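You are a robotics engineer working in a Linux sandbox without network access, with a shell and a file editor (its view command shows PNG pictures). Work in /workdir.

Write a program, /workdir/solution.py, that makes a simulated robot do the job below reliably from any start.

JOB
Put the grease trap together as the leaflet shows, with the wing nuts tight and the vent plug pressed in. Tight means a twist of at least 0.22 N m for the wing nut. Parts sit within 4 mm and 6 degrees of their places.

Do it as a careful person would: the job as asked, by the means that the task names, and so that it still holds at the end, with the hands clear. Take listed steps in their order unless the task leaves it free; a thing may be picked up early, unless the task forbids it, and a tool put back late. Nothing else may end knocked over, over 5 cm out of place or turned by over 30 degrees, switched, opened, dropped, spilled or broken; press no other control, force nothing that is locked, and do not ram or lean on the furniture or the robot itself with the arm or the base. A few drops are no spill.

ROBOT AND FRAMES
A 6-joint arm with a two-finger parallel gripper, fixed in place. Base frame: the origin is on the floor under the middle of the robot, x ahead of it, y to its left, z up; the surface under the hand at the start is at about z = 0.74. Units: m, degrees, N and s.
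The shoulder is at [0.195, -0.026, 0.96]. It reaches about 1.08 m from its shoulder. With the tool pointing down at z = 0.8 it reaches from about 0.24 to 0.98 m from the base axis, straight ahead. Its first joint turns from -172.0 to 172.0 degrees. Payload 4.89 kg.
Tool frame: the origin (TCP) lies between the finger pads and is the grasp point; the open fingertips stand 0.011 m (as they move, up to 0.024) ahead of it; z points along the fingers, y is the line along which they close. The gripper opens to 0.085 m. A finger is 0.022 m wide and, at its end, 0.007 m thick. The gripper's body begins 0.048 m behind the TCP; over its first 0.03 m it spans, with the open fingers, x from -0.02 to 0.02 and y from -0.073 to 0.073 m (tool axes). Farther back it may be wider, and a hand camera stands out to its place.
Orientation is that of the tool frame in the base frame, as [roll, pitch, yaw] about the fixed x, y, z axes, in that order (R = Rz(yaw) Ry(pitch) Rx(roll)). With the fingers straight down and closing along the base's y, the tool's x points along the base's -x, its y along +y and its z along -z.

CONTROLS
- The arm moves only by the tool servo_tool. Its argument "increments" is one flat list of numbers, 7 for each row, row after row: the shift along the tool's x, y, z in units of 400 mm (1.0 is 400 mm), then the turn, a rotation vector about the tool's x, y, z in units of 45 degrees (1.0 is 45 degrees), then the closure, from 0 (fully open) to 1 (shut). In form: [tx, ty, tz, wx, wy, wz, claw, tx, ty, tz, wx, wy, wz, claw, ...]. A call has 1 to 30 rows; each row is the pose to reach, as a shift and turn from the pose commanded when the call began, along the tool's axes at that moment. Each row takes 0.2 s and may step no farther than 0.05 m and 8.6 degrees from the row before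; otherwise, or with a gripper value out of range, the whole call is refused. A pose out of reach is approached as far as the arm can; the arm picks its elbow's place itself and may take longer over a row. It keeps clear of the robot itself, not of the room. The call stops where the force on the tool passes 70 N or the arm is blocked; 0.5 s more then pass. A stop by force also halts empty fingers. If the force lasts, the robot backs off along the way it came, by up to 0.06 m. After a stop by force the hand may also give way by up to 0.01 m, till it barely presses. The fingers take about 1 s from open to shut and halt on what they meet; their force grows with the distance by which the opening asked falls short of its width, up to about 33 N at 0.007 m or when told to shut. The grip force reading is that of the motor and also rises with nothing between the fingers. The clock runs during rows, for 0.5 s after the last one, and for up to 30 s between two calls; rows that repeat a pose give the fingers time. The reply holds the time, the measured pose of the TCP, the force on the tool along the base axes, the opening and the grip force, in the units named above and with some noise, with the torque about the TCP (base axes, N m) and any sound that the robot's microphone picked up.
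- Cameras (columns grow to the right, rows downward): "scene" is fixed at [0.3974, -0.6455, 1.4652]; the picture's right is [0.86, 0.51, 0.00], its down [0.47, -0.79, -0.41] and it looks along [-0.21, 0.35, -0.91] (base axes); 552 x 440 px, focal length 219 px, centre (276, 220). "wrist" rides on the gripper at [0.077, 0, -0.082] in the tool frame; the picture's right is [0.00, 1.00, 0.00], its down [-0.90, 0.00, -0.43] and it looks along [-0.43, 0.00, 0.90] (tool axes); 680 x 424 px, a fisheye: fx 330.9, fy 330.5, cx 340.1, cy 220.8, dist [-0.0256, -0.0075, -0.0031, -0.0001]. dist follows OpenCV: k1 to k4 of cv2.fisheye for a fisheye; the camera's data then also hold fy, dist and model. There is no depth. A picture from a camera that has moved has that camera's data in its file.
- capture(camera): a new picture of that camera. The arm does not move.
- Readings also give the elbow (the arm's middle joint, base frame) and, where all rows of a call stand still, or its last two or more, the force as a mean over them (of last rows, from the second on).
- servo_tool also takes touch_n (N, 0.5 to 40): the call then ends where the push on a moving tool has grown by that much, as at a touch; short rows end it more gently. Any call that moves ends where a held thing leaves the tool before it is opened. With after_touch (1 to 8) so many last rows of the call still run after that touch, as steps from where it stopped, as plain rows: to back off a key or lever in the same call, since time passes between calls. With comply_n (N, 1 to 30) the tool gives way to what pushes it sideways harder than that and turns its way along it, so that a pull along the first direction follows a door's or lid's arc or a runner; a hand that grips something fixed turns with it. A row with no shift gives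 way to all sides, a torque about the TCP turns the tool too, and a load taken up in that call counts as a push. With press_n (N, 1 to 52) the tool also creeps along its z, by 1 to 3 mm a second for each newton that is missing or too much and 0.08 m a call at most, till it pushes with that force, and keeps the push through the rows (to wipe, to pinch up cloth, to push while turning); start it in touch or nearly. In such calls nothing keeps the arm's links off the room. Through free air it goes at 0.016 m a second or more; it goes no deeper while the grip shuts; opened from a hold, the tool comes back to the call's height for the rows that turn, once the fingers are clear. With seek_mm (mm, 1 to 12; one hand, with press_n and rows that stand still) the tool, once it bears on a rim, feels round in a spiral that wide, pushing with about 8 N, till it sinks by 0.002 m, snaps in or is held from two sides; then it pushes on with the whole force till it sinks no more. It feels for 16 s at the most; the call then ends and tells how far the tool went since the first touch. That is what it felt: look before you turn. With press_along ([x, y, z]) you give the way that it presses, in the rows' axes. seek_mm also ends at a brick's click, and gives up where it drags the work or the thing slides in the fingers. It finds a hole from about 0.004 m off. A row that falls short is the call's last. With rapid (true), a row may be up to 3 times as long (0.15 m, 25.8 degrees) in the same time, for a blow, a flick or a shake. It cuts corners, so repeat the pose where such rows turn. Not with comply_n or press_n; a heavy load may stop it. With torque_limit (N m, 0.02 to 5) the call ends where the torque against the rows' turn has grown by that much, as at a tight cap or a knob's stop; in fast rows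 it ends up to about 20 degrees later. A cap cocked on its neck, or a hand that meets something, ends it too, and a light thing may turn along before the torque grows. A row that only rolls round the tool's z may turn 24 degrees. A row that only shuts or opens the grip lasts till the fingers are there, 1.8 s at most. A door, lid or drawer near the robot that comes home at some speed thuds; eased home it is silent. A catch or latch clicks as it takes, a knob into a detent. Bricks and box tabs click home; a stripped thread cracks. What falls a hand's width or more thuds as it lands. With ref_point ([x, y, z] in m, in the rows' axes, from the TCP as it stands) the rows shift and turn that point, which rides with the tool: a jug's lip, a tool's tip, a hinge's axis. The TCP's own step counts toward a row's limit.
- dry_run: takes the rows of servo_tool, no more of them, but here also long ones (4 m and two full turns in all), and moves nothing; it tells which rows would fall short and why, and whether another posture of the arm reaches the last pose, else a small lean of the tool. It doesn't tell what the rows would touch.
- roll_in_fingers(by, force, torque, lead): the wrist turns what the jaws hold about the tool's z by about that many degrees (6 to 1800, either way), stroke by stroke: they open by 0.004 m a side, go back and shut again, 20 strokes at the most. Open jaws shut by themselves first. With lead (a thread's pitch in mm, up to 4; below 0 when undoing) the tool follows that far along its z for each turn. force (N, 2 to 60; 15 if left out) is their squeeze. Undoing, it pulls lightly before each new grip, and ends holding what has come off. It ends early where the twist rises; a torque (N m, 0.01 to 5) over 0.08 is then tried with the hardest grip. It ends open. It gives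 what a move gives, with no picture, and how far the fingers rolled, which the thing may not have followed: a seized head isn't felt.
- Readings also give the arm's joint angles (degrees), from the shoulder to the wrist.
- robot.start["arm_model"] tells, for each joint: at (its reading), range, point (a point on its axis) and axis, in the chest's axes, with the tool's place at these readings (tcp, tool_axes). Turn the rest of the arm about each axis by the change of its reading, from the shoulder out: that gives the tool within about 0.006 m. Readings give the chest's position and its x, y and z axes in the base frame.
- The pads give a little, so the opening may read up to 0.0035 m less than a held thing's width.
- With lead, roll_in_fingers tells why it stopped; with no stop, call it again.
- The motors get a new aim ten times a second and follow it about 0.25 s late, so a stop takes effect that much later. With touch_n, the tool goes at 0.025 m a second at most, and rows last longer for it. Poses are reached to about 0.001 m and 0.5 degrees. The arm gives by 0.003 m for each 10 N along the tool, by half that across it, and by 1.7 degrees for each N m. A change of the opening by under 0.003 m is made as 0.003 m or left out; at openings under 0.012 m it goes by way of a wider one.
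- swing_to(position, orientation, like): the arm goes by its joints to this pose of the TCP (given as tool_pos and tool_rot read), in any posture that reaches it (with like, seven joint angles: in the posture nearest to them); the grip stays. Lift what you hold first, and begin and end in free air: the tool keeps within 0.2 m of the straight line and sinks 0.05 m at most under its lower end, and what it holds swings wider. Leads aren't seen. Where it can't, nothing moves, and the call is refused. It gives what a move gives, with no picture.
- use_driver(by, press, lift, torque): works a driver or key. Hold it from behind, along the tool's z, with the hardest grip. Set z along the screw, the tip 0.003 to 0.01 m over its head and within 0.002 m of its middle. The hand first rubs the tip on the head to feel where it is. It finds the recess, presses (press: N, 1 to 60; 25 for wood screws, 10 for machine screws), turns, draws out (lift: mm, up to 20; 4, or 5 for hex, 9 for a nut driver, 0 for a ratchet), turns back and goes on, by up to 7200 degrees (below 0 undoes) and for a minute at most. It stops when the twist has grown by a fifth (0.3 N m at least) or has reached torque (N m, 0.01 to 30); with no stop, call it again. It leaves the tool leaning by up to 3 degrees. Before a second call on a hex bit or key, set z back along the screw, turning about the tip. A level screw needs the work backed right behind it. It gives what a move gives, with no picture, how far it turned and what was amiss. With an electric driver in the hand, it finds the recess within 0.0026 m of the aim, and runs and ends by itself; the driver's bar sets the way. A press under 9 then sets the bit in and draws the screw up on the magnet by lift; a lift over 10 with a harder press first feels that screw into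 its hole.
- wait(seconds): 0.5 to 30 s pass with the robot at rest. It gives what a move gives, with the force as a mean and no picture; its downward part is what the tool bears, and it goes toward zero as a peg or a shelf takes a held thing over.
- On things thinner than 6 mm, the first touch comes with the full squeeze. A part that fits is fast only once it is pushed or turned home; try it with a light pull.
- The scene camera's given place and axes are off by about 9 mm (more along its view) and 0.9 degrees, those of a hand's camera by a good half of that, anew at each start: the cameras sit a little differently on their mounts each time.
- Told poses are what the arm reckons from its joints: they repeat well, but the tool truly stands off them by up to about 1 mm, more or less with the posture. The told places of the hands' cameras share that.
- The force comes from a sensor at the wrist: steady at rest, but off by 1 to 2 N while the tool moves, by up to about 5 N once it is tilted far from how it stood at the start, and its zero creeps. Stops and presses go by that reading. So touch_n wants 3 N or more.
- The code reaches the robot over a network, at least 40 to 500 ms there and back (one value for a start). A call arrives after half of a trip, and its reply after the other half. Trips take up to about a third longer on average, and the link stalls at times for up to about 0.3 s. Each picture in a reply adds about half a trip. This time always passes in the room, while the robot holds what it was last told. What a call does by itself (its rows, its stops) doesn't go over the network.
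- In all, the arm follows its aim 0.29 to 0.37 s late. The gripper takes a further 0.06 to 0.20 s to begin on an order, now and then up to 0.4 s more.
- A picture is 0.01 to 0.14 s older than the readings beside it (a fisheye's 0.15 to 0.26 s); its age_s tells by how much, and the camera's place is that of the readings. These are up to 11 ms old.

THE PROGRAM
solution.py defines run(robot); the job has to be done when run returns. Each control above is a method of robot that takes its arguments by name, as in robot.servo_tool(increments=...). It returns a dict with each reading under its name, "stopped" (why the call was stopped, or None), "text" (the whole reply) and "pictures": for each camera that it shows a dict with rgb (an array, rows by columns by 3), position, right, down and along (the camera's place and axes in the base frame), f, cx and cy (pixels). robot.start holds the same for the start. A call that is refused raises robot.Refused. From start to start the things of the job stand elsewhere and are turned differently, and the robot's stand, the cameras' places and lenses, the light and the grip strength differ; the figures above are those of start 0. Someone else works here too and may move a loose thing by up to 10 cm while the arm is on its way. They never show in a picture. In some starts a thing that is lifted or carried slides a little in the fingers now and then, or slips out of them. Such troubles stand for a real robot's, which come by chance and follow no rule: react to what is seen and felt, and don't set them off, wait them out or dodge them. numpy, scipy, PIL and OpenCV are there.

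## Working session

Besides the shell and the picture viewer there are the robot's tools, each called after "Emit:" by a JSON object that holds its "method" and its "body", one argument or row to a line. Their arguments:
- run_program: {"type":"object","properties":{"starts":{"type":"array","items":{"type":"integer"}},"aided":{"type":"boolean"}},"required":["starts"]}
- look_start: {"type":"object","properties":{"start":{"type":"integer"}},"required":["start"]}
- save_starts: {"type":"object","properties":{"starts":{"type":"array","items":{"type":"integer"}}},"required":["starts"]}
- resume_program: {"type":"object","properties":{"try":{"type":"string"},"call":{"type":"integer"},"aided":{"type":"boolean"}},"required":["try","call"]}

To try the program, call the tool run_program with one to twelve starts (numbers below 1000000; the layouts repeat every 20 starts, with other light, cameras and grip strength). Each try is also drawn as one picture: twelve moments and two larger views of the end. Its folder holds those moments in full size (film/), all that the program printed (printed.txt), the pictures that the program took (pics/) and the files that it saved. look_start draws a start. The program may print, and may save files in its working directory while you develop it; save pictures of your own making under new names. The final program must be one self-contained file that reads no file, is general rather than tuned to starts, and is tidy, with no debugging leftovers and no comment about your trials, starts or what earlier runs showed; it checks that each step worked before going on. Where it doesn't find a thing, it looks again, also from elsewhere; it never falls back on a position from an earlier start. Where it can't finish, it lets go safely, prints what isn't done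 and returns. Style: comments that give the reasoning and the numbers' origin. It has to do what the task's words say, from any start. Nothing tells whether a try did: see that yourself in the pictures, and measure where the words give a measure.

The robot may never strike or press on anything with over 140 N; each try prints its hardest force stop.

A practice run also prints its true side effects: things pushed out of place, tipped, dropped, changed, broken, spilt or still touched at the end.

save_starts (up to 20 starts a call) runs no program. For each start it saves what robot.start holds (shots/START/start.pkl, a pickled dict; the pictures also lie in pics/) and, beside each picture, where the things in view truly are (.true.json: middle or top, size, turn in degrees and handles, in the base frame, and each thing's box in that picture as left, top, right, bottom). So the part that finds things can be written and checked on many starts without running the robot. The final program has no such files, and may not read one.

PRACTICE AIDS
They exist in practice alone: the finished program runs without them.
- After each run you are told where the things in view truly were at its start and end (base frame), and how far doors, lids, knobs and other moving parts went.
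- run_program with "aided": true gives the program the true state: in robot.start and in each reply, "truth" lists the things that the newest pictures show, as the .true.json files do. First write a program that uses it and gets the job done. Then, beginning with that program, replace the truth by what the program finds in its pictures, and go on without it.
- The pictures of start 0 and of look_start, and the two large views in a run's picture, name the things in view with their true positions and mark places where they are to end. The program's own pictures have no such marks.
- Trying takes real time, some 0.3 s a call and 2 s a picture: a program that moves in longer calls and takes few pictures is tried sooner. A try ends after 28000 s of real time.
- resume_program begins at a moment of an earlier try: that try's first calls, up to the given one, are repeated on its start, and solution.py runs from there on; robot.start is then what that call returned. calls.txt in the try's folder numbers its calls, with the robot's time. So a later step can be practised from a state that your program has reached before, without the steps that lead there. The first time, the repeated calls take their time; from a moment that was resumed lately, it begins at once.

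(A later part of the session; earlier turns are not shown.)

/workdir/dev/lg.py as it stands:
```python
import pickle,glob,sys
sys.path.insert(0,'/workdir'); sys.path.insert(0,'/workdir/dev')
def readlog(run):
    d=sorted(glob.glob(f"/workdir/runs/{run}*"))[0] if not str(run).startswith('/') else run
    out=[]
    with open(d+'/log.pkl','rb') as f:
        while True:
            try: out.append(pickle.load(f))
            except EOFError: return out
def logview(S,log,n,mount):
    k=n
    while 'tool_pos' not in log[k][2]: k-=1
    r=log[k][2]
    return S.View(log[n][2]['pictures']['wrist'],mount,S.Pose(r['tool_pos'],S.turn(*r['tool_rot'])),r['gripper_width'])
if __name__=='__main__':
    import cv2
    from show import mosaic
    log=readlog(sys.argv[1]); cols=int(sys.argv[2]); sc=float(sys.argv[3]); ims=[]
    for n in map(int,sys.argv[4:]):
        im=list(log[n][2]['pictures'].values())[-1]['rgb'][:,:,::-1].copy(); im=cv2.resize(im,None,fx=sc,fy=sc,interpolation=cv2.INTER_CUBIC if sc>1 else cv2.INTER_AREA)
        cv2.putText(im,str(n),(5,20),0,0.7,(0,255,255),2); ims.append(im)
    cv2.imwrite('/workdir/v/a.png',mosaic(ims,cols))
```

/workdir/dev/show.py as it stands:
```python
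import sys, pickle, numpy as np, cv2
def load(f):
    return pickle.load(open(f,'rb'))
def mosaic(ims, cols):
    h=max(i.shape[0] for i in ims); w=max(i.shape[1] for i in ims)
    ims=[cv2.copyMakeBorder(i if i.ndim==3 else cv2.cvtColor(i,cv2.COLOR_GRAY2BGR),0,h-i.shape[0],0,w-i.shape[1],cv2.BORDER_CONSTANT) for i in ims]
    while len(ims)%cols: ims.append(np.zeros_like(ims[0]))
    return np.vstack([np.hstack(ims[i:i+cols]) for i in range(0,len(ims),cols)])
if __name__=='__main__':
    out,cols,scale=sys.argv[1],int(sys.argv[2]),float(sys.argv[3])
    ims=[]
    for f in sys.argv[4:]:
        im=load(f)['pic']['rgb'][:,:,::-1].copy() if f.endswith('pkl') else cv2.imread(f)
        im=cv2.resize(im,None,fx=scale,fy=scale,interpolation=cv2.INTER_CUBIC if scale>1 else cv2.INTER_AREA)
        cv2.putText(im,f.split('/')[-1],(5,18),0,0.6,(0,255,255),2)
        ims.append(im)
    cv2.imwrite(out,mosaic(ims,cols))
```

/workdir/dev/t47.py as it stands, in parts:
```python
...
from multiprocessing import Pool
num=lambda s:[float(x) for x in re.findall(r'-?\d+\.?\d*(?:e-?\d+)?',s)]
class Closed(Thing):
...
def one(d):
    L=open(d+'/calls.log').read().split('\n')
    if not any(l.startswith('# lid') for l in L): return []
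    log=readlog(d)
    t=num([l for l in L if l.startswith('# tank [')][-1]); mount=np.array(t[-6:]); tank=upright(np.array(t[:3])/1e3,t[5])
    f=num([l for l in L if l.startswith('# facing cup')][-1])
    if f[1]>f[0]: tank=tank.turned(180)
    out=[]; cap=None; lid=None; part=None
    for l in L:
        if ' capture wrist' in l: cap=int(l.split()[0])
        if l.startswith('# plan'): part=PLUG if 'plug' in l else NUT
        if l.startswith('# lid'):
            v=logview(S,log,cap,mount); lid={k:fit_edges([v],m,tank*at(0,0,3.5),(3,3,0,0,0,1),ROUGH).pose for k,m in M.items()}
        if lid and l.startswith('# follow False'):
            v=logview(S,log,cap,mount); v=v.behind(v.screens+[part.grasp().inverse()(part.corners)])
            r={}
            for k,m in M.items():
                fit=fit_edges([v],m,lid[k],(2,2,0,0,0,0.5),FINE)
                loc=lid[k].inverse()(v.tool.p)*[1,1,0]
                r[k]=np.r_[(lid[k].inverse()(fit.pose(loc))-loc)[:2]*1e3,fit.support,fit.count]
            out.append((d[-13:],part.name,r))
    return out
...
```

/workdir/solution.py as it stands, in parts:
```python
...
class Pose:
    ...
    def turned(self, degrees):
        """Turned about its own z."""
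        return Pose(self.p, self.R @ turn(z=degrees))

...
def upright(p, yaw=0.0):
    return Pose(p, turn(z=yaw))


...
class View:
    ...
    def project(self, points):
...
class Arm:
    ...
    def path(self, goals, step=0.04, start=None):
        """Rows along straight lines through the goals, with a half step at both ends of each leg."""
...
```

View /workdir/v/a.png

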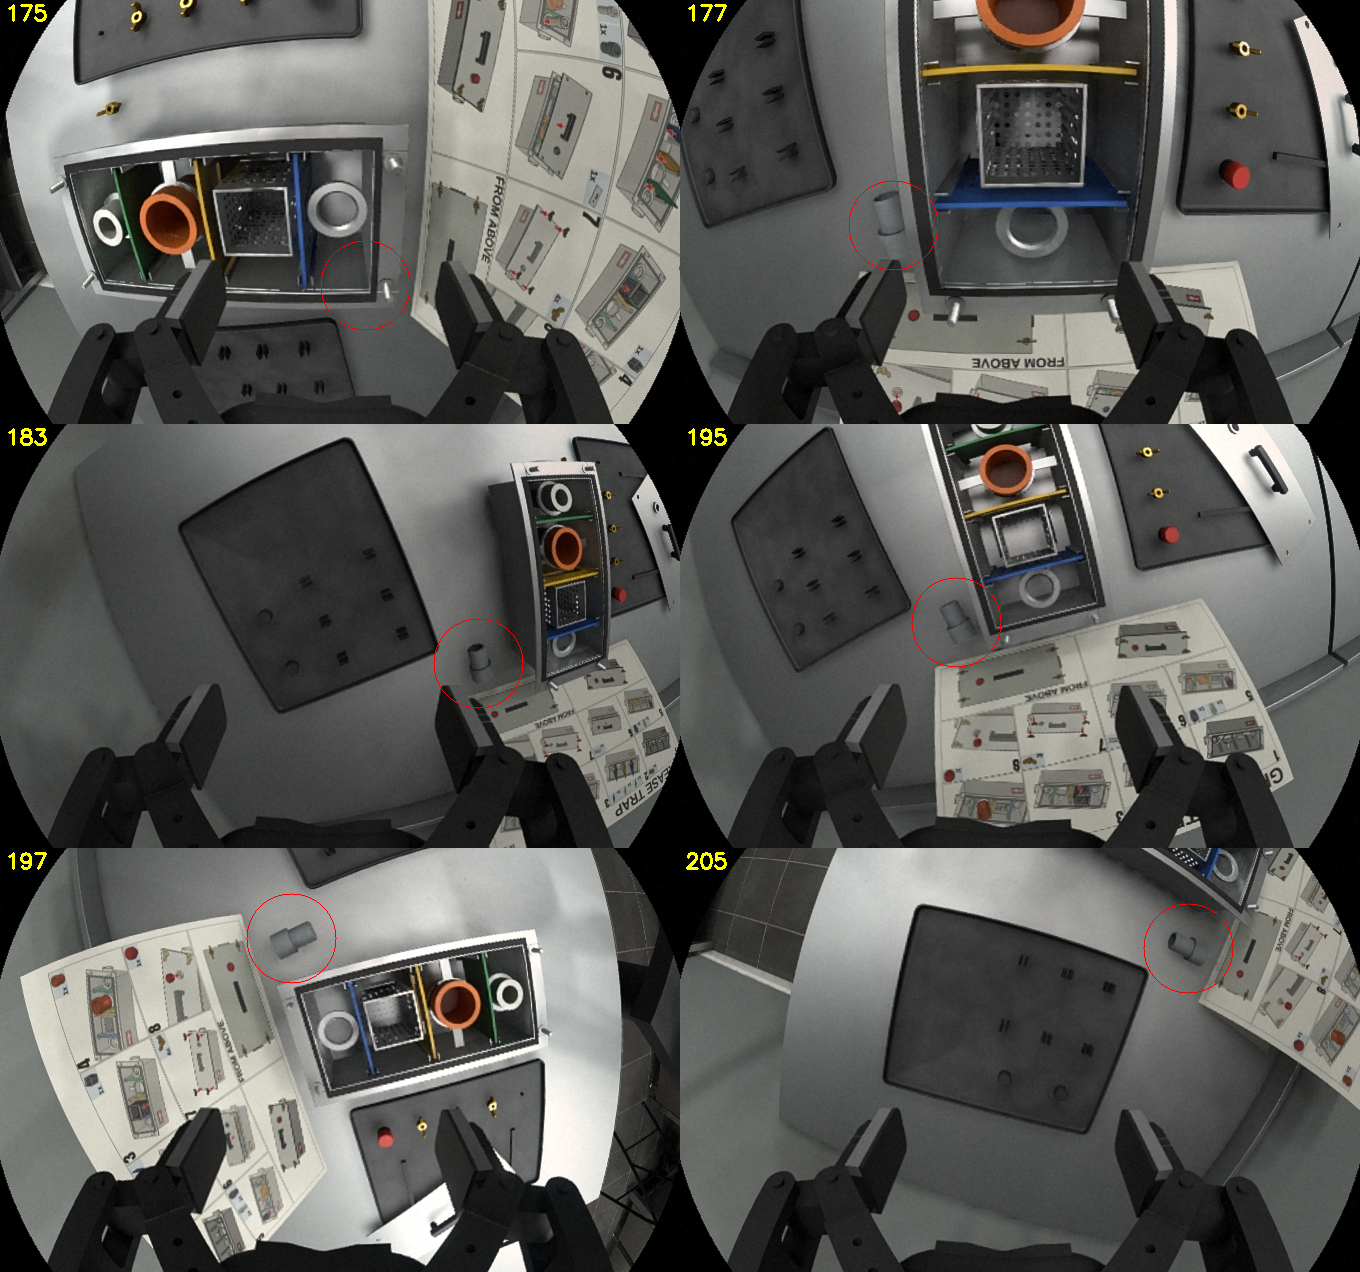

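```bash
cd /workdir; grep -n 'TROUBLE\|^# aside\|^# near\|^# tight\|^# feel' runs/027_start140/calls.log | cut -c1-200 | head -48; grep -n 'TROUBLE\|^# aside\|^# near\|^# tight' runs/027_start124/calls.log | cut -c1-200 | tail -22
```

```text
36:# near [144.8 -808.1 838.9 | -0.02 0.00 39.33] [144.8 -808.2 839.0 | -0.11 -0.00 -140.76] 0 0 1.0 138
58:# feel yellow baffle 0.3
66:# near [182.7 -854.2 839.2 | -1.07 0.01 39.40] [182.8 -854.4 839.0 | 0.03 -0.01 -140.62] 0 0 0.99 138
74:# TROUBLE the arm was stopped: stopped in row 3: the held thing left the tool; the commanded pose is now the measured one
121:# feel green baffle 0.4
129:# near [221.0 -900.7 838.8 | -0.03 0.00 39.45] [221.2 -900.9 838.5 | -0.16 -0.00 -140.72] 0 0 0.99 138
150:# feel blue baffle -0.1
158:# near [109.8 -726.2 833.6 | 0.00 0.00 39.26] [110.0 -726.6 833.3 | 0.00 0.00 -140.64] 0 0 0.96 108
180:# feel strainer basket 0.7
188:# near [29.3 -793.3 808.4 | 0.00 0.00 0.00] [29.2 -793.3 808.8 | 0.00 0.00 -105.00] 0 0 0.96 158
210:# feel skimming cup 0.2
218:# near [64.3 -899.3 828.4 | 0.00 0.00 0.00] [64.8 -899.6 828.0 | 0.00 0.00 -105.00] 0 0 0.94 64
241:# feel outlet pipe 0.5
249:# near [118.9 -964.5 798.7 | 0.00 0.00 0.00] [118.5 -965.2 797.9 | 0.00 0.00 135.00] 0 0 0.81 64
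273:# feel inlet pipe 1.1
282:# near [697.7 -357.8 756.3 | 1.27 -0.51 11.34] [697.0 -357.9 756.0 | 1.10 -0.98 11.57] 0 0 0.82 65
306:# feel lid 0.4
319:# aside cost 3.0  [352.3 -459.1 752.5 | 0.00 0.00 45.24] [350.4 -457.2 768.2 | 180.00 10.00 135.24] [0.0 0.0 0.0 | 180.00 0.00 90.00] tilt after 10
329:# TROUBLE the arm was stopped: stopped in row 19: the held thing left the tool; the commanded pose is now the measured one
351:# near [575.0 -521.9 756.0 | 0.00 0.00 46.87] [575.3 -522.2 755.6 | 0.00 0.00 -132.74] 0 0 0.73 73
401:# tight 0.350 idle 0.020
414:# near [531.4 -481.1 756.1 | 0.00 0.00 46.63] [531.5 -481.1 756.1 | 0.00 0.00 -132.57] 0 0 0.67 73
423:# TROUBLE the arm was stopped: stopped in row 6: the held thing left the tool; the commanded pose is now the measured one
434:# near [535.9 -486.4 754.7 | 0.00 0.00 50.65] [536.3 -486.8 754.8 | 0.00 0.00 -133.25] 0 0 0.21 72
446:# near [487.6 -440.2 755.5 | 0.00 0.00 45.46] [487.5 -440.2 755.7 | 0.00 0.00 -132.85] 0 0 0.73 73
497:# tight 0.330 idle 0.030
512:# near [536.3 -486.2 754.6 | 0.00 0.00 49.14] [537.5 -486.6 752.5 | 0.00 0.00 -136.07] 0 0 0.19 72
599:# TROUBLE the wing nut couldn't be made out from near by
614:# near [535.8 -486.2 754.7 | 0.00 0.00 50.16] [537.1 -486.8 752.3 | 0.00 0.00 -135.56] 0 0 0.18 72
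701:# TROUBLE the wing nut couldn't be made out from near by
808:# TROUBLE the wing nut couldn't be made out from near by
916:# TROUBLE the wing nut couldn't be made out from near by
1026:# TROUBLE the wing nut couldn't be made out from near by
1134:# TROUBLE the wing nut couldn't be made out from near by
1242:# TROUBLE the wing nut couldn't be made out from near by
1257:# near [535.8 -486.5 754.1 | 0.00 0.00 48.58] [536.9 -487.2 752.0 | 0.00 0.00 -134.09] 0 0 0.21 72
1346:# TROUBLE the wing nut couldn't be made out from near by
184:# near [675.9 -628.2 829.1 | 0.00 0.00 0.00] [676.8 -627.5 827.0 | 0.00 0.00 -60.00] 0 0 0.92 64
214:# near [754.8 -595.8 798.0 | 0.00 0.00 0.00] [755.7 -595.3 796.1 | 0.00 0.00 -45.00] 0 0 0.66 64
246:# near [568.4 139.9 756.2 | 0.08 -0.27 32.12] [568.5 140.1 756.3 | 0.13 -0.16 32.01] 0 0 0.91 68
285:# near [701.3 30.7 755.0 | 0.00 0.00 111.16] [701.6 30.8 754.7 | 0.00 0.00 -69.18] 0 0 0.67 76
334:# tight 0.360 idle -0.010
344:# near [647.0 9.6 752.4 | 0.00 0.00 110.29] [645.8 9.2 754.9 | 0.00 0.00 -69.24] 0 0 0.7 71
397:# tight 0.330 idle -0.010
410:# near [524.4 -70.7 755.5 | 0.00 0.00 31.52] [526.4 -74.5 746.4 | 0.00 0.00 30.18] 0 0 0.12 78
430:# near [589.7 -12.3 755.4 | 0.00 0.00 111.02] [590.0 -12.2 754.8 | 0.00 0.00 -68.46] 0 0 0.7 76
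480:# tight 0.370 idle -0.010
506:# aside cost 22.4  [541.5 -77.6 752.8 | 86.72 0.12 11.50] [542.6 -82.9 769.9 | 180.00 -20.00 101.50] [0.0 0.0 0.0 | 180.00 40.00 150.00] tilt after 27
515:# TROUBLE the fingers missed the wing nut
524:# aside cost 41.3  [530.0 -71.1 751.0 | 94.08 -0.11 17.55] [530.9 -73.8 769.0 | 180.00 10.00 -72.45] [0.0 0.0 0.0 | 180.00 -60.00 30.00] tilt after 24
533:# TROUBLE the fingers missed the wing nut
542:# aside cost 65.2  [529.6 -70.2 750.7 | 104.96 0.26 16.75] [528.8 -67.6 769.0 | 180.00 10.00 106.75] [0.0 0.0 0.0 | 180.00 24.96 30.00] tilt after 90
551:# TROUBLE the fingers missed the wing nut
560:# aside cost 35.2  [535.5 -69.8 750.5 | 95.39 -0.16 39.29] [540.5 -75.9 770.1 | 180.00 -30.00 129.29] [0.0 0.0 0.0 | 180.00 40.00 150.00] tilt after 25
596:# aside cost 13.8  [461.0 -74.5 746.3 | 84.17 0.00 -30.48] [459.6 -76.9 765.0 | -180.00 10.00 -120.48] [0.0 0.0 0.0 | 180.00 -60.00 30.00] tilt after 14
623:# near [518.7 -537.4 755.2 | 0.00 0.00 120.68] [519.2 -537.3 754.4 | 0.00 0.00 -58.88] 0 0 0.61 76
670:# tight 0.370 idle -0.020
693:# aside cost 6.8  [684.9 212.9 761.5 | 57.14 -0.02 -156.28] [682.2 219.1 775.1 | 180.00 30.00 113.72] [0.0 0.0 0.0 | 180.00 -20.00 120.00] tilt after 7
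720:# near [526.5 -534.7 765.8 | 0.00 0.00 0.00] [526.6 -534.7 765.9 | 0.00 0.00 -60.00] 0 0 1.0 92
```

```bash
cd /workdir; sed -n '312,346p;423,434p;498,545p' runs/027_start140/calls.log | grep -v '^# plan' | sed 's/ F\[.*//' | cut -c1-330
```

```text
204 t603.6 r11  p[0.3085, -0.4183, 0.9574] [180.0, -0.2, 136.9]
205 capture wrist real1053 
# matches wing nut [('[352.5 -459.3 751.9 | 0.00 0.00 44.57]', (0.64), 70), ('[353.1 -461.6 747.6 | 91.53 -0.12 59.17]', (0.47), 59), ('[354.2 -460.9 746.9 | 132.60 -0.31 45.21]', (0.93), 56), ('[353.4 -460.2 749.2 | 137.47 0.06 45.68]', (0.93), 56)]
206 t609.2 r17  p[0.3806, -0.4331, 0.9069] [-179.9, -0.2, 46.8]
207 capture wrist real1058 
# matches wing nut [('[352.3 -459.1 752.5 | 0.00 0.00 45.24]', (0.75), 143), ('[354.2 -461.2 746.8 | 131.90 0.56 45.83]', (0.54), 113), ('[353.8 -460.8 747.9 | 137.55 0.06 45.99]', (0.58), 114), ('[354.2 -461.1 746.6 | 132.36 -0.33 45.43]', (0.55), 113), ('[353.8 -460.8 747.9 | 137.55 0.06 45.99]', (0.58), 114), ('[353.7 -460.8 
# aside cost 3.0  [352.3 -459.1 752.5 | 0.00 0.00 45.24] [350.4 -457.2 768.2 | 180.00 10.00 135.24] [0.0 0.0 0.0 | 180.00 0.00 90.00] tilt after 10
208 t621.9 r21  p[0.3503, -0.4574, 0.9999] [-180.0, 9.8, 135.0]
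209 t629.0 r30 {'touch_n': 5} p[0.3507, -0.4574, 0.912] [180.0, 9.7, 135.0]
210 t636.1 r30 {'touch_n': 5} p[0.3502, -0.4571, 0.8231] [180.0, 9.8, 135.0]
211 t638.9 r9 {'touch_n': 5} p[0.3504, -0.4569, 0.7979] [180.0, 9.8, 135.0]
212 t640.5 r3  p[0.3505, -0.4569, 0.7979] [180.0, 9.8, 135.0]
213 t643.7 r11 {'touch_n': 5} p[0.3508, -0.4572, 0.7681] [180.0, 9.8, 135.0]
214 t645.7 r2  p[0.3508, -0.4573, 0.7682] [180.0, 9.8, 135.0]
215 t648.8 r10  p[0.3504, -0.4569, 0.7983] [180.0, 9.8, 135.0]
216 t653.3 r22  p[0.1101, -0.7262, 0.9998] [179.8, 0.0, 90.3]
# TROUBLE the arm was stopped: stopped in row 19: the held thing left the tool; the commanded pose is now the measured one
217 t654.7 r1  p[0.11, -0.7263, 0.9997] [179.9, 0.1, 90.3]
218 t658.6 r7  p[0.1096, -0.6687, 0.9578] [179.9, 0.0, 90.4]
219 capture wrist real1099 
# matches wing nut [('[157.8 -692.2 747.5 | 118.11 0.01 99.28]', (0.42), 59), ('[156.8 -710.0 748.0 | 115.08 0.03 -71.63]', (0.42), 60)]
# matches wing nut []
220 t664.7 r17  p[0.0731, -0.7271, 0.9123] [179.9, -0.1, -179.9]
221 capture wrist real1105 
# matches wing nut [('[160.1 -691.4 747.7 | 89.31 -0.02 90.29]', (0.52), 120), ('[159.7 -691.6 747.1 | 109.35 -0.58 91.67]', (0.4), 117), ('[159.4 -693.6 749.6 | 86.43 -0.16 102.18]', (0.42), 119), ('[160.1 -691.4 747.6 | 89.32 -0.02 90.10]', (0.5), 121), ('[158.8 -691.8 746.8 | 111.37 -0.23 95.57]', (0.42), 116), ('[160.0 -690.
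# matches wing nut []
222 t674.5 r20  p[0.5331, -0.4822, 0.957] [-180.0, -0.1, 136.2]
223 capture wrist real1116 
# matches wing nut [('[487.7 -440.2 754.2 | 0.00 0.00 46.68]', (0.96), 79), ('[532.3 -481.7 752.3 | 0.00 0.00 45.92]', (0.76), 70), ('[576.6 -523.0 752.2 | 0.00 0.00 47.10]', (0.9), 70), ('[578.3 -524.1 748.2 | 129.81 0.39 46.65]', (0.88), 56), ('[577.3 -523.5 750.8 | 135.29 -0.13 47.08]', (0.89), 56), ('[533.0 -482.3 750.5 | 15
224 t680.1 r17  p[0.6022, -0.4965, 0.909] [-179.8, 0.2, 46.2]
225 capture wrist real1121 
# matches wing nut [('[531.4 -481.0 755.8 | 0.00 0.00 45.23]', (0.67), 143), ('[575.0 -521.9 756.0 | 0.00 0.00 46.87]', (0.85), 143), ('[487.6 -440.1 755.7 | 0.00 0.00 46.41]', (0.85), 153), ('[578.6 -524.3 747.6 | 129.76 0.43 46.28]', (0.53), 113), ('[577.9 -524.1 749.6 | 136.72 -0.09 46.94]', (0.55), 113), ('[532.3 -481.9 753.
# TROUBLE the arm was stopped: stopped in row 6: the held thing left the tool; the commanded pose is now the measured one
283 t865.5 r2  p[0.5296, -0.4819, 0.9336] [179.9, 0.1, 50.7]
284 t868.1 r8  p[0.5298, -0.4821, 0.9998] [179.9, 0.1, 50.7]
285 t873.6 r17  p[0.4833, -0.4453, 0.9576] [180.0, 0.1, 140.4]
286 capture wrist real1513 
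# matches wing nut [('[487.9 -440.8 753.6 | 0.00 0.00 44.47]', (0.7), 71), ('[535.9 -486.4 754.7 | 0.00 0.00 50.65]', (0.53), 70), ('[488.5 -441.9 750.4 | 154.96 0.47 46.53]', (0.86), 58)]
287 t882.1 r21  p[0.5361, -0.486, 0.8038] [179.9, 0.1, 50.6]
288 capture wrist real1522 
# near [535.9 -486.4 754.7 | 0.00 0.00 50.65] [536.3 -486.8 754.8 | 0.00 0.00 -133.25] 0 0 0.21 72
337 t1050.3 r2  p[0.4247, -0.5023, 0.8848] [-180.0, 0.2, 137.4]
338 t1055.1 r15  p[0.6429, -0.5341, 1.0879] [-179.8, -5.2, 115.1]
339 capture wrist real1794 
340 t1060.0 r17  p[0.6439, -0.5307, 1.088] [179.9, -5.1, -155.1]
341 capture wrist real1798 
# matches wing nut [('[533.9 -489.5 754.3 | 0.00 0.00 44.00]', (0.47), 150), ('[346.2 -509.0 753.7 | 0.00 0.00 -11.91]', (0.5), 64), ('[534.9 -486.2 752.3 | 91.85 0.02 -132.05]', (0.83), 117), ('[547.4 -478.7 747.8 | 90.28 -0.01 53.20]', (0.42), 118), ('[535.0 -486.2 752.4 | 116.27 -0.00 -131.52]', (0.91), 115), ('[547.4 -479.0 
342 t1069.0 r14  p[0.4904, -0.4466, 0.9567] [-179.8, -0.1, 138.4]
343 capture wrist real1810 
# matches wing nut [('[536.3 -486.2 754.6 | 0.00 0.00 49.14]', (0.47), 70)]
344 t1077.1 r21  p[0.5361, -0.4864, 0.8042] [-179.8, 0.1, 49.0]
345 capture wrist real1816 
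# near [536.3 -486.2 754.6 | 0.00 0.00 49.14] [537.5 -486.6 752.5 | 0.00 0.00 -136.07] 0 0 0.19 72
346 t1084.3 r22  p[0.4916, -0.4478, 0.9574] [180.0, 0.3, 139.0]
347 capture wrist real1821 
# matches wing nut [('[536.0 -486.4 754.6 | 0.00 0.00 50.11]', (0.49), 70), ('[535.5 -486.4 749.0 | 86.13 0.01 -130.60]', (0.5), 58), ('[534.5 -485.7 751.2 | 142.66 0.01 -131.25]', (0.42), 60)]
348 t1089.8 r17  p[0.5601, -0.4584, 0.9124] [-179.8, 0.1, 49.0]
349 capture wrist real1826 
# matches wing nut []
# matches wing nut [('[425.1 -505.3 862.5 | 121.90 -0.00 -16.11]', (0.61), 59), ('[425.3 -504.4 864.8 | 127.78 -0.05 -16.69]', (0.6), 60), ('[425.1 -505.3 862.5 | 121.90 -0.00 -16.11]', (0.61), 59), ('[425.3 -504.4 864.8 | 127.78 -0.05 -16.69]', (0.6), 60)]
350 t1099.7 r15  p[0.6427, -0.5341, 1.0876] [179.9, -5.0, 115.1]
351 capture wrist real1842 
352 t1104.7 r17  p[0.644, -0.5303, 1.0881] [179.9, -5.0, -155.2]
353 capture wrist real1849 
# matches wing nut [('[345.7 -508.9 754.0 | 0.00 0.00 -15.04]', (0.44), 66), ('[535.0 -486.4 752.3 | 87.05 -0.04 -132.44]', (0.91), 118), ('[534.8 -486.1 752.2 | 117.89 0.01 -131.67]', (0.9), 115), ('[535.3 -486.3 754.2 | 131.20 -0.02 -131.06]', (0.87), 115), ('[360.1 -511.9 750.2 | 141.63 -0.05 -27.28]', (0.43), 53), ('[535.1 -
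354 t1113.8 r14  p[0.4904, -0.4464, 0.9572] [-179.8, -0.1, 138.0]
355 capture wrist real1863 
# matches wing nut [('[535.9 -486.6 754.6 | 0.00 0.00 50.32]', (0.53), 70), ('[535.1 -485.0 751.1 | 142.50 -0.04 -129.00]', (0.4), 62)]
356 t1119.3 r17  p[0.5616, -0.4583, 0.9144] [-179.8, 0.2, 48.1]
357 capture wrist real1872 
# matches wing nut [('[534.1 -488.8 750.3 | 83.57 0.18 -127.52]', (0.44), 117)]
# matches wing nut [('[424.9 -507.2 860.9 | 104.97 0.93 -23.27]', (0.48), 67), ('[425.4 -505.4 862.7 | 120.66 0.04 -17.33]', (0.64), 59), ('[425.2 -504.7 864.2 | 126.59 -0.06 -16.71]', (0.68), 60), ('[424.9 -507.2 860.9 | 104.97 0.93 -23.27]', (0.48), 67), ('[425.4 -505.4 862.7 | 120.66 0.04 -17.33]', (0.64), 59), ('[425.2 -504.
358 t1129.5 r15  p[0.6425, -0.534, 1.0881] [179.9, -5.1, 115.2]
359 capture wrist real1888 
360 t1134.3 r17  p[0.6438, -0.5301, 1.0884] [179.9, -5.0, -155.0]
361 capture wrist real1896 
# matches wing nut [('[346.1 -508.7 753.8 | 0.00 0.00 -15.25]', (0.45), 66), ('[534.9 -486.0 753.1 | 92.75 0.02 -131.61]', (0.8), 117), ('[535.1 -486.0 752.8 | 116.11 -0.00 -130.95]', (0.9), 115), ('[535.6 -486.5 754.5 | 130.84 -0.06 -131.50]', (0.85), 115), ('[534.9 -486.1 753.2 | 92.67 0.02 -131.81]', (0.8), 117), ('[357.9 -51
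362 t1143.2 r14  p[0.4899, -0.4472, 0.9575] [-179.9, 0.0, 138.9]
363 capture wrist real1911 
# matches wing nut [('[536.2 -486.2 754.2 | 0.00 0.00 49.38]', (0.53), 70)]
364 t1148.6 r17  p[0.5612, -0.4577, 0.9133] [-180.0, 0.0, 49.1]
365 capture wrist real1918 
# matches wing nut [('[537.1 -485.3 751.9 | 86.31 0.57 -113.25]', (0.43), 119)]
```

```bash
cd /workdir; sed -n '398,425p;481,596p' runs/027_start124/calls.log | grep -v '^# plan' | sed 's/ F\[.*\] M/ M/' | cut -c1-230 | grep -v ' r[0-9]*  p' | head -70
```

```text
271 capture wrist real1439 
# matches wing nut [('[590.4 -12.4 753.2 | 0.00 0.00 112.17]', (0.78), 73), ('[524.9 -72.0 752.6 | 0.00 0.00 31.12]', (0.87), 70), ('[525.8 -73.5 749.0 | 130.05 -0.33 31.54]', (0.84), 56), ('[594.7 -12.6 748.1 | 115.62 -0.02 91.39
273 capture wrist real1445 
# matches wing nut [('[524.4 -70.7 755.5 | 0.00 0.00 31.52]', (0.88), 143), ('[590.0 -12.2 754.9 | 0.00 0.00 110.39]', (0.84), 146), ('[595.2 -8.7 748.3 | 92.62 0.11 116.86]', (0.51), 118), ('[594.7 -8.0 748.4 | 107.41 -0.04 114.1
275 capture wrist real1456 
# near [524.4 -70.7 755.5 | 0.00 0.00 31.52] [526.4 -74.5 746.4 | 0.00 0.00 30.18] 0 0 0.12 78
277 capture wrist real1463 
# matches wing nut [('[590.6 -12.5 752.7 | 0.00 0.00 112.46]', (0.78), 73), ('[543.3 -79.0 747.9 | 92.13 0.02 6.26]', (0.88), 59), ('[543.9 -78.8 748.1 | 109.36 -0.21 4.02]', (0.72), 58), ('[542.8 -78.2 751.3 | 131.64 -0.13 5.33]'
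279 capture wrist real1470 
# matches wing nut [('[541.7 -76.9 752.7 | 93.26 0.02 13.69]', (0.54), 119), ('[542.8 -76.1 750.5 | 110.56 -0.02 13.91]', (0.56), 117), ('[593.6 -7.5 750.2 | 115.21 -0.02 113.59]', (0.41), 116), ('[542.6 -77.5 753.0 | 133.58 -0.05
# matches wing nut []
281 capture wrist real1484 
# matches wing nut [('[591.2 -11.9 752.4 | 0.00 0.00 111.09]', (0.87), 70), ('[543.3 -77.6 747.9 | 92.15 -0.10 12.64]', (0.89), 61), ('[593.1 -9.9 748.9 | 92.11 0.21 95.99]', (0.43), 60), ('[543.7 -77.7 747.8 | 112.99 -0.08 11.95]
283 capture wrist real1490 
# matches wing nut [('[589.7 -12.3 755.4 | 0.00 0.00 111.02]', (0.88), 148), ('[542.8 -77.5 750.0 | 93.71 -0.17 12.35]', (0.72), 120), ('[543.1 -77.5 748.8 | 109.05 0.35 12.19]', (0.67), 118), ('[593.9 -10.8 746.4 | 129.75 0.44 11
330 capture wrist real1744 
332 capture wrist real1747 
# matches wing nut [('[536.7 -74.0 756.5 | 0.00 0.00 71.79]', (0.41), 143), ('[544.4 -78.6 748.3 | 90.33 0.03 4.16]', (0.55), 117), ('[525.0 -78.7 749.2 | 88.94 -0.10 -163.27]', (0.47), 116), ('[553.5 -69.6 749.9 | 88.14 -0.12 -15
# matches wing nut [('[719.5 -239.5 867.2 | 0.00 0.00 64.06]', (0.52), 67), ('[736.8 -235.3 867.4 | 0.00 0.00 148.30]', (0.49), 70), ('[728.5 -241.8 862.1 | 99.83 0.33 17.60]', (0.86), 57), ('[733.9 -228.1 862.2 | 87.89 0.14 107.8
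334 capture wrist real1770 
336 capture wrist real1774 
# matches wing nut []
# matches wing nut [('[435.7 -305.6 867.4 | 0.00 0.00 121.40]', (0.42), 69), ('[454.1 -308.5 867.6 | 0.00 0.00 29.52]', (0.45), 71), ('[446.0 -301.9 861.3 | 99.01 0.32 174.97]', (0.78), 58), ('[445.9 -301.2 860.4 | 113.09 0.05 173
338 capture wrist real1787 
340 capture wrist real1792 
# matches wing nut [('[537.7 -73.4 751.7 | 0.00 0.00 54.33]', (0.48), 147), ('[441.4 -387.6 753.8 | 0.00 0.00 70.00]', (0.55), 62), ('[542.9 -76.9 749.1 | 92.26 -0.02 15.51]', (0.88), 120), ('[527.5 -76.5 747.9 | 90.05 0.00 -167.2
342 capture wrist real1808 
# matches wing nut [('[542.6 -80.0 747.1 | 90.51 -0.01 8.52]', (0.72), 61), ('[543.3 -79.9 746.5 | 111.70 -0.14 4.06]', (0.62), 58), ('[543.0 -79.0 750.5 | 129.20 -0.39 2.99]', (0.53), 58)]
344 capture wrist real1816 
# matches wing nut [('[541.5 -77.6 752.9 | 86.89 0.12 11.50]', (0.62), 121), ('[542.4 -77.1 753.0 | 106.72 0.21 9.45]', (0.53), 117), ('[542.9 -78.2 752.6 | 127.81 -0.10 6.19]', (0.43), 116), ('[541.5 -77.6 752.8 | 86.72 0.12 11.5
# aside cost 22.4  [541.5 -77.6 752.8 | 86.72 0.12 11.50] [542.6 -82.9 769.9 | 180.00 -20.00 101.50] [0.0 0.0 0.0 | 180.00 40.00 150.00] tilt after 27
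346 t989.1 r30 {'touch_n': 5} p[0.5427, -0.0833, 0.9117] [180.0, -19.8, 101.4] M0.0 w0.052 g0.1 j43.9 
347 t995.9 r30 {'touch_n': 5} p[0.5427, -0.0833, 0.8219] [180.0, -19.9, 101.4] M0.02 w0.052 g0.2 j43.9 
348 t998.2 r8 {'touch_n': 5} p[0.5428, -0.0831, 0.7996] [180.0, -19.9, 101.4] M0.03 w0.052 g0.0 j43.9 
350 t1002.3 r11 {'touch_n': 5} p[0.543, -0.0828, 0.7758] [179.9, -19.8, 101.4] M0.02 w0.0524 g0.2 j44.0 stopped in row 11: TOUCH
# TROUBLE the fingers missed the wing nut
355 capture wrist real1865 
# matches wing nut [('[530.0 -72.6 747.2 | 94.41 -0.12 17.48]', (0.92), 60), ('[530.0 -72.6 747.3 | 109.55 0.17 16.93]', (0.83), 59), ('[530.0 -71.8 750.3 | 122.86 0.27 16.11]', (0.66), 58)]
357 capture wrist real1872 
# matches wing nut [('[530.0 -71.1 751.0 | 94.33 -0.12 17.50]', (0.77), 120), ('[530.1 -71.2 751.2 | 103.24 0.36 17.31]', (0.77), 118), ('[530.2 -71.4 752.2 | 122.08 0.25 15.94]', (0.53), 116), ('[530.0 -71.1 751.2 | 90.47 -0.01 1
# aside cost 41.3  [530.0 -71.1 751.0 | 94.08 -0.11 17.55] [530.9 -73.8 769.0 | 180.00 10.00 -72.45] [0.0 0.0 0.0 | 180.00 -60.00 30.00] tilt after 24
359 t1036.8 r30 {'touch_n': 5} p[0.5305, -0.0733, 0.9093] [179.7, 10.1, -72.6] M-0.01 w0.052 g0.0 j-136.7 
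360 t1043.5 r30 {'touch_n': 5} p[0.5297, -0.0741, 0.8198] [179.7, 10.1, -72.6] M0.0 w0.052 g0.1 j-136.8 
361 t1045.8 r8 {'touch_n': 5} p[0.53, -0.0737, 0.797] [179.7, 10.1, -72.6] M0.01 w0.052 g0.0 j-136.8 
363 t1049.8 r11 {'touch_n': 5} p[0.5301, -0.0737, 0.7754] [179.6, 10.1, -72.6] M-0.01 w0.052 g0.0 j-136.7 stopped in row 10: TOUCH
# TROUBLE the fingers missed the wing nut
368 capture wrist real1918 
# matches wing nut [('[530.0 -71.8 747.3 | 95.22 -0.07 15.92]', (0.93), 59), ('[530.1 -71.9 747.3 | 108.97 0.10 15.81]', (0.83), 58), ('[529.9 -71.1 750.3 | 123.43 0.13 15.24]', (0.62), 58)]
370 capture wrist real1924 
# matches wing nut [('[529.7 -70.6 750.6 | 87.25 0.03 15.55]', (0.8), 121), ('[529.6 -70.2 750.7 | 104.96 0.26 16.75]', (0.8), 117), ('[530.0 -70.7 750.9 | 120.54 -0.00 14.31]', (0.61), 118), ('[529.7 -70.6 750.6 | 87.28 0.03 15.5
# aside cost 65.2  [529.6 -70.2 750.7 | 104.96 0.26 16.75] [528.8 -67.6 769.0 | 180.00 10.00 106.75] [0.0 0.0 0.0 | 180.00 24.96 30.00] tilt after 90
372 t1088.9 r30 {'touch_n': 5} p[0.5292, -0.0676, 0.9134] [180.0, 10.0, 106.7] M0.01 w0.0524 g0.2 j52.4 
373 t1095.6 r30 {'touch_n': 5} p[0.5286, -0.0678, 0.8245] [180.0, 10.0, 106.7] M-0.02 w0.0524 g0.0 j52.4 
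374 t1098.2 r9 {'touch_n': 5} p[0.5289, -0.0672, 0.7987] [180.0, 10.0, 106.7] M-0.02 w0.0524 g0.2 j52.5 
376 t1102.3 r11 {'touch_n': 5} p[0.5288, -0.0674, 0.7749] [180.0, 10.0, 106.7] M-0.01 w0.0524 g0.2 j52.5 stopped in row 11: TOUCH
# TROUBLE the fingers missed the wing nut
381 capture wrist real1964 
# matches wing nut [('[535.8 -71.4 747.0 | 95.15 -0.16 39.39]', (0.92), 60), ('[535.8 -71.4 747.2 | 109.01 0.22 38.90]', (0.85), 59), ('[535.5 -70.2 750.5 | 123.52 0.45 38.90]', (0.59), 58)]
383 capture wrist real1970 
# matches wing nut [('[535.5 -69.8 750.5 | 95.39 -0.16 39.29]', (0.92), 119), ('[535.3 -69.7 750.6 | 101.33 0.52 39.55]', (0.92), 119), ('[535.4 -69.8 751.1 | 117.06 0.58 38.66]', (0.65), 117), ('[535.4 -69.7 750.5 | 95.71 0.18 39
# aside cost 35.2  [535.5 -69.8 750.5 | 95.39 -0.16 39.29] [540.5 -75.9 770.1 | 180.00 -30.00 129.29] [0.0 0.0 0.0 | 180.00 40.00 150.00] tilt after 25
385 t1136.2 r30 {'touch_n': 5} p[0.541, -0.0756, 0.9119] [180.0, -30.1, 129.2] M0.07 w0.0524 g0.0 j18.0 
386 t1143.0 r30 {'touch_n': 5} p[0.5407, -0.0757, 0.8227] [180.0, -30.1, 129.2] M0.09 w0.0524 g0.0 j18.0 
387 t1145.3 r8 {'touch_n': 5} p[0.5409, -0.076, 0.8] [180.0, -30.1, 129.2] M0.11 w0.0524 g0.1 j18.0 
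389 t1149.5 r11 {'touch_n': 5} p[0.5407, -0.0759, 0.7701] [180.0, -30.1, 129.2] M0.11 w0.0524 g0.0 j18.0 
393 t1170.3 r30 {'touch_n': 5} p[0.5077, -0.5294, 0.9118] [-179.8, 39.8, 150.5] M0.06 w0.0 g18.1 j-32.7 
394 t1177.0 r30 {'touch_n': 5} p[0.5079, -0.5296, 0.8219] [-179.8, 39.7, 150.5] M0.06 w0.0 g18.7 j-32.7 
395 t1181.5 r19 {'touch_n': 5} p[0.5075, -0.5295, 0.7683] [-179.8, 39.9, 150.5] M0.11 w0.0 g18.7 j-32.7 
399 capture wrist real2037 
# matches wing nut []
```

```bash
cd /workdir/dev; cat > zm.py <<'E'
# zm.py cols half scale RUN:n:x,y,z ...  zoomed crops around a world point
import sys,re; sys.path.insert(0,'/workdir')
import numpy as np, cv2
from lg import *
import solution as S
from show import mosaic
num=lambda s:[float(x) for x in re.findall(r'-?\d+\.?\d*(?:e-?\d+)?',s)]
_c={}
def load(run):
    if run not in _c:
        d=sorted(glob.glob(f"/workdir/runs/{run}*"))[0]; L=open(d+'/calls.log').read().split('\n')
        t=num([l for l in L if l.startswith('# tank [')][-1]); tank=S.upright(np.array(t[:3])/1e3,t[5])
        f=num([l for l in L if l.startswith('# facing cup')][-1])
        _c[run]=readlog(d),np.array(t[-6:]),tank.turned(180*(f[1]>f[0])),L
    return _c[run]
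def view(run,n):
    log,mount,_,_=load(run); return logview(S,log,n,mount)
if __name__=='__main__':
    cols,h,sc=int(sys.argv[1]),int(sys.argv[2]),float(sys.argv[3]); ims=[]
    for a in sys.argv[4:]:
        run,ns,p=a.split(':')
        for n in ns.split(','):
            v=view(run,int(n)); u=v.project(np.array([num(p)])/1e3)[0].round().astype(int)
            im=cv2.copyMakeBorder(v.picture['rgb'][:,:,::-1].copy(),400,400,400,400,0)[u[1]+400-h:u[1]+400+h,u[0]+400-h:u[0]+400+h]
            im=cv2.resize(im,None,fx=sc,fy=sc,interpolation=cv2.INTER_CUBIC); cv2.putText(im,run[-3:]+' '+n,(5,15),0,0.5,(0,255,255),1); ims.append(im)
    cv2.imwrite('/workdir/v/a.png',mosaic(ims,cols))
E
python3 zm.py 6 40 3 027_start140:219,221:155,-693,753 027_start140:286,288,341,349:535,-486,756 027_start124:271,273,275:524,-72,754 027_start124:277,279,344:542,-77,750
```

```text
(no output)
```

View /workdir/v/a.png

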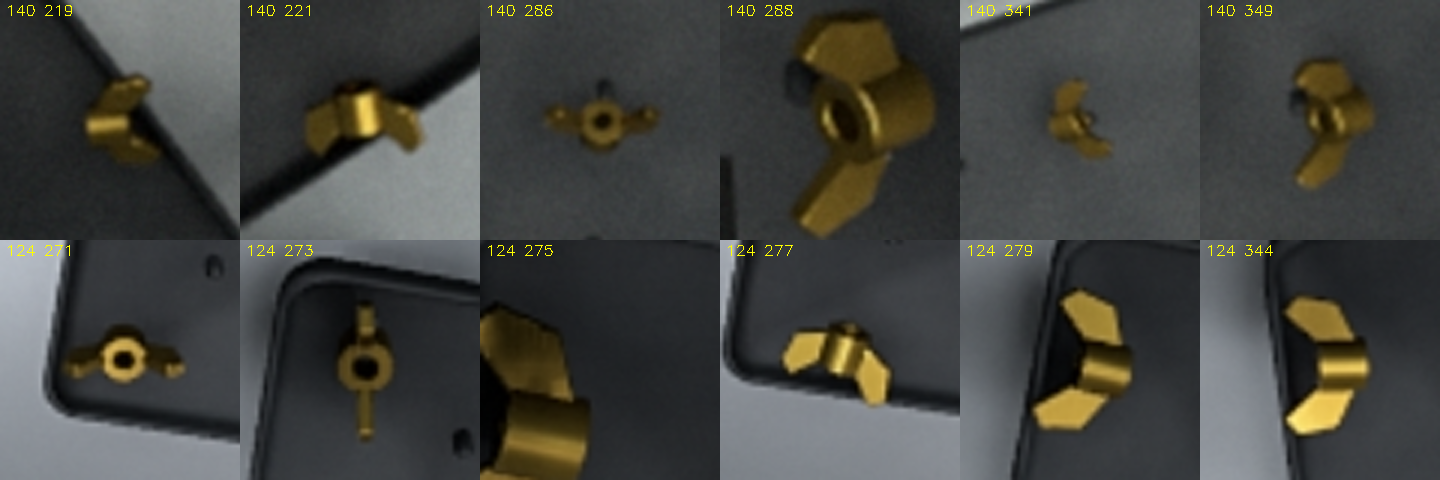

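```bash
cd /workdir/dev; cat > t49.py <<'E'
import glob,re,sys,numpy as np
num=lambda s:[float(x) for x in re.findall(r'-?\d+\.?\d*(?:e-?\d+)?',s)]
for d in sorted(sum((glob.glob(f'/workdir/runs/{b}_*') for b in sys.argv[1:]),[])):
    try: L=open(d+'/calls.log').read().split('\n')
    except: continue
    T=[l for l in L if l.startswith('# tank [')]
    if not T: continue
    tank=num(T[-1]); part=None; g=None
    end=open(d+'/printed.txt').read().strip()[:60]
    for i,l in enumerate(L):
        if l.startswith('# plan'): part=l[7:].split(' cost')[0]
        m=re.match(r'(\d+) t([\d.]+) r(\d+) .*?p\[(.*?)\].* w([\d.]+) g([\d.]+)',l)
        if m:
            p=np.array(num(m[4]))
            if 'left the tool' in l and g:
                a=np.radians(tank[5]); q=(p[:2]*1e3-tank[:2])@np.array([[np.cos(a),-np.sin(a)],[np.sin(a),np.cos(a)]])
                print(d[14:],part,'dt %.1f'%(float(m[2])-g[0]),'up %.0f'%((p[2]-g[1][2])*1e3),'away %.0f'%(np.linalg.norm((p-g[1])[:2])*1e3),'in tank frame',q.round(),'OK' if 'put together' in end else end)
            if float(m[6])>10 and float(m[5])>0.001: g=g or (float(m[2]),p)
            else: g=None
E
python3 t49.py 010 011 012 013 014 015 016 017 018 019 020 021 026 027
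```

```text
010_start2 wing nut dt 4.9 up 36 away 10 in tank frame [-146.   47.] Stopped, as the wing nut couldn't be made out from near by. 
011_start4 strainer basket dt 2.8 up 20 away 0 in tank frame [ 43. 269.] Stopped, as the wing nut couldn't be made out from near by. 
011_start6 outlet pipe dt 4.3 up 162 away 3 in tank frame [  42. -379.] Stopped, as the outlet pipe couldn't be made out from near b
011_start8 yellow baffle dt 2.0 up 20 away 0 in tank frame [-228.  192.] Stopped, as the wing nut didn't go into its place. Not done:
012_start33 green baffle dt 3.8 up 144 away 0 in tank frame [-32. 272.] OK
012_start33 strainer basket dt 3.9 up 161 away 8 in tank frame [110. 296.] OK
012_start33 strainer basket dt 2.4 up 19 away 0 in tank frame [118. 308.] OK
013_start22 wing nut dt 1.7 up 50 away 3 in tank frame [ -75. -239.] 
016_start51 wing nut dt 5.7 up 160 away 177 in tank frame [125.  65.] Stopped, as the fingers met something on the way down to the
016_start53 green baffle dt 20.3 up 47 away 275 in tank frame [-75.   1.] Stopped, as no green baffle was found. Not done: green baffl
017_start66 vent plug dt 2.2 up 30 away 0 in tank frame [ -74. -275.] 
017_start68 wing nut dt 1.7 up 20 away 0 in tank frame [ 270. -121.] 
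018_start70 yellow baffle dt 18.8 up 65 away 253 in tank frame [-3.  0.] 
019_start85 wing nut dt 1.8 up 20 away 0 in tank frame [-110. -260.] OK
019_start86 green baffle dt 6.4 up 163 away 259 in tank frame [75.  1.] Stopped, as the green baffle isn't seated. Not done: green b
021_start103 wing nut dt 2.2 up 20 away 0 in tank frame [252.  44.] OK
021_start108 lid dt 2.0 up 20 away 0 in tank frame [ 115. -429.] OK
021_start109 wing nut dt 4.6 up 165 away 13 in tank frame [-69. 228.] OK
021_start111 wing nut dt 4.3 up 158 away 0 in tank frame [133. 177.] OK
026_start121 yellow baffle dt 4.4 up 161 away 9 in tank frame [ 28. 279.] Stopped, as the fingers didn't get hold of the yellow baffle
026_start133 lid dt 4.5 up 117 away 0 in tank frame [  46. -412.] OK
027_start121 inlet pipe dt 6.3 up 162 away 383 in tank frame [-98.  11.] Stopped, as no inlet pipe was found. Not done: inlet pipe, l
027_start130 lid dt 2.0 up 20 away 1 in tank frame [ 65. 378.] OK
027_start130 wing nut dt 2.4 up 20 away 0 in tank frame [ 33. 226.] OK
027_start134 wing nut dt 2.6 up 20 away 0 in tank frame [  80. -236.] OK
027_start140 wing nut dt 7.6 up 232 away 361 in tank frame [-244.  100.] Stopped, as the wing nut couldn't be made out from near by. 
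027_start140 wing nut dt 5.2 up 160 away 2 in tank frame [229. -10.] Stopped, as the wing nut couldn't be made out from near by. 
027_start141 strainer basket dt 4.5 up 162 away 9 in tank frame [141. 274.] OK
```

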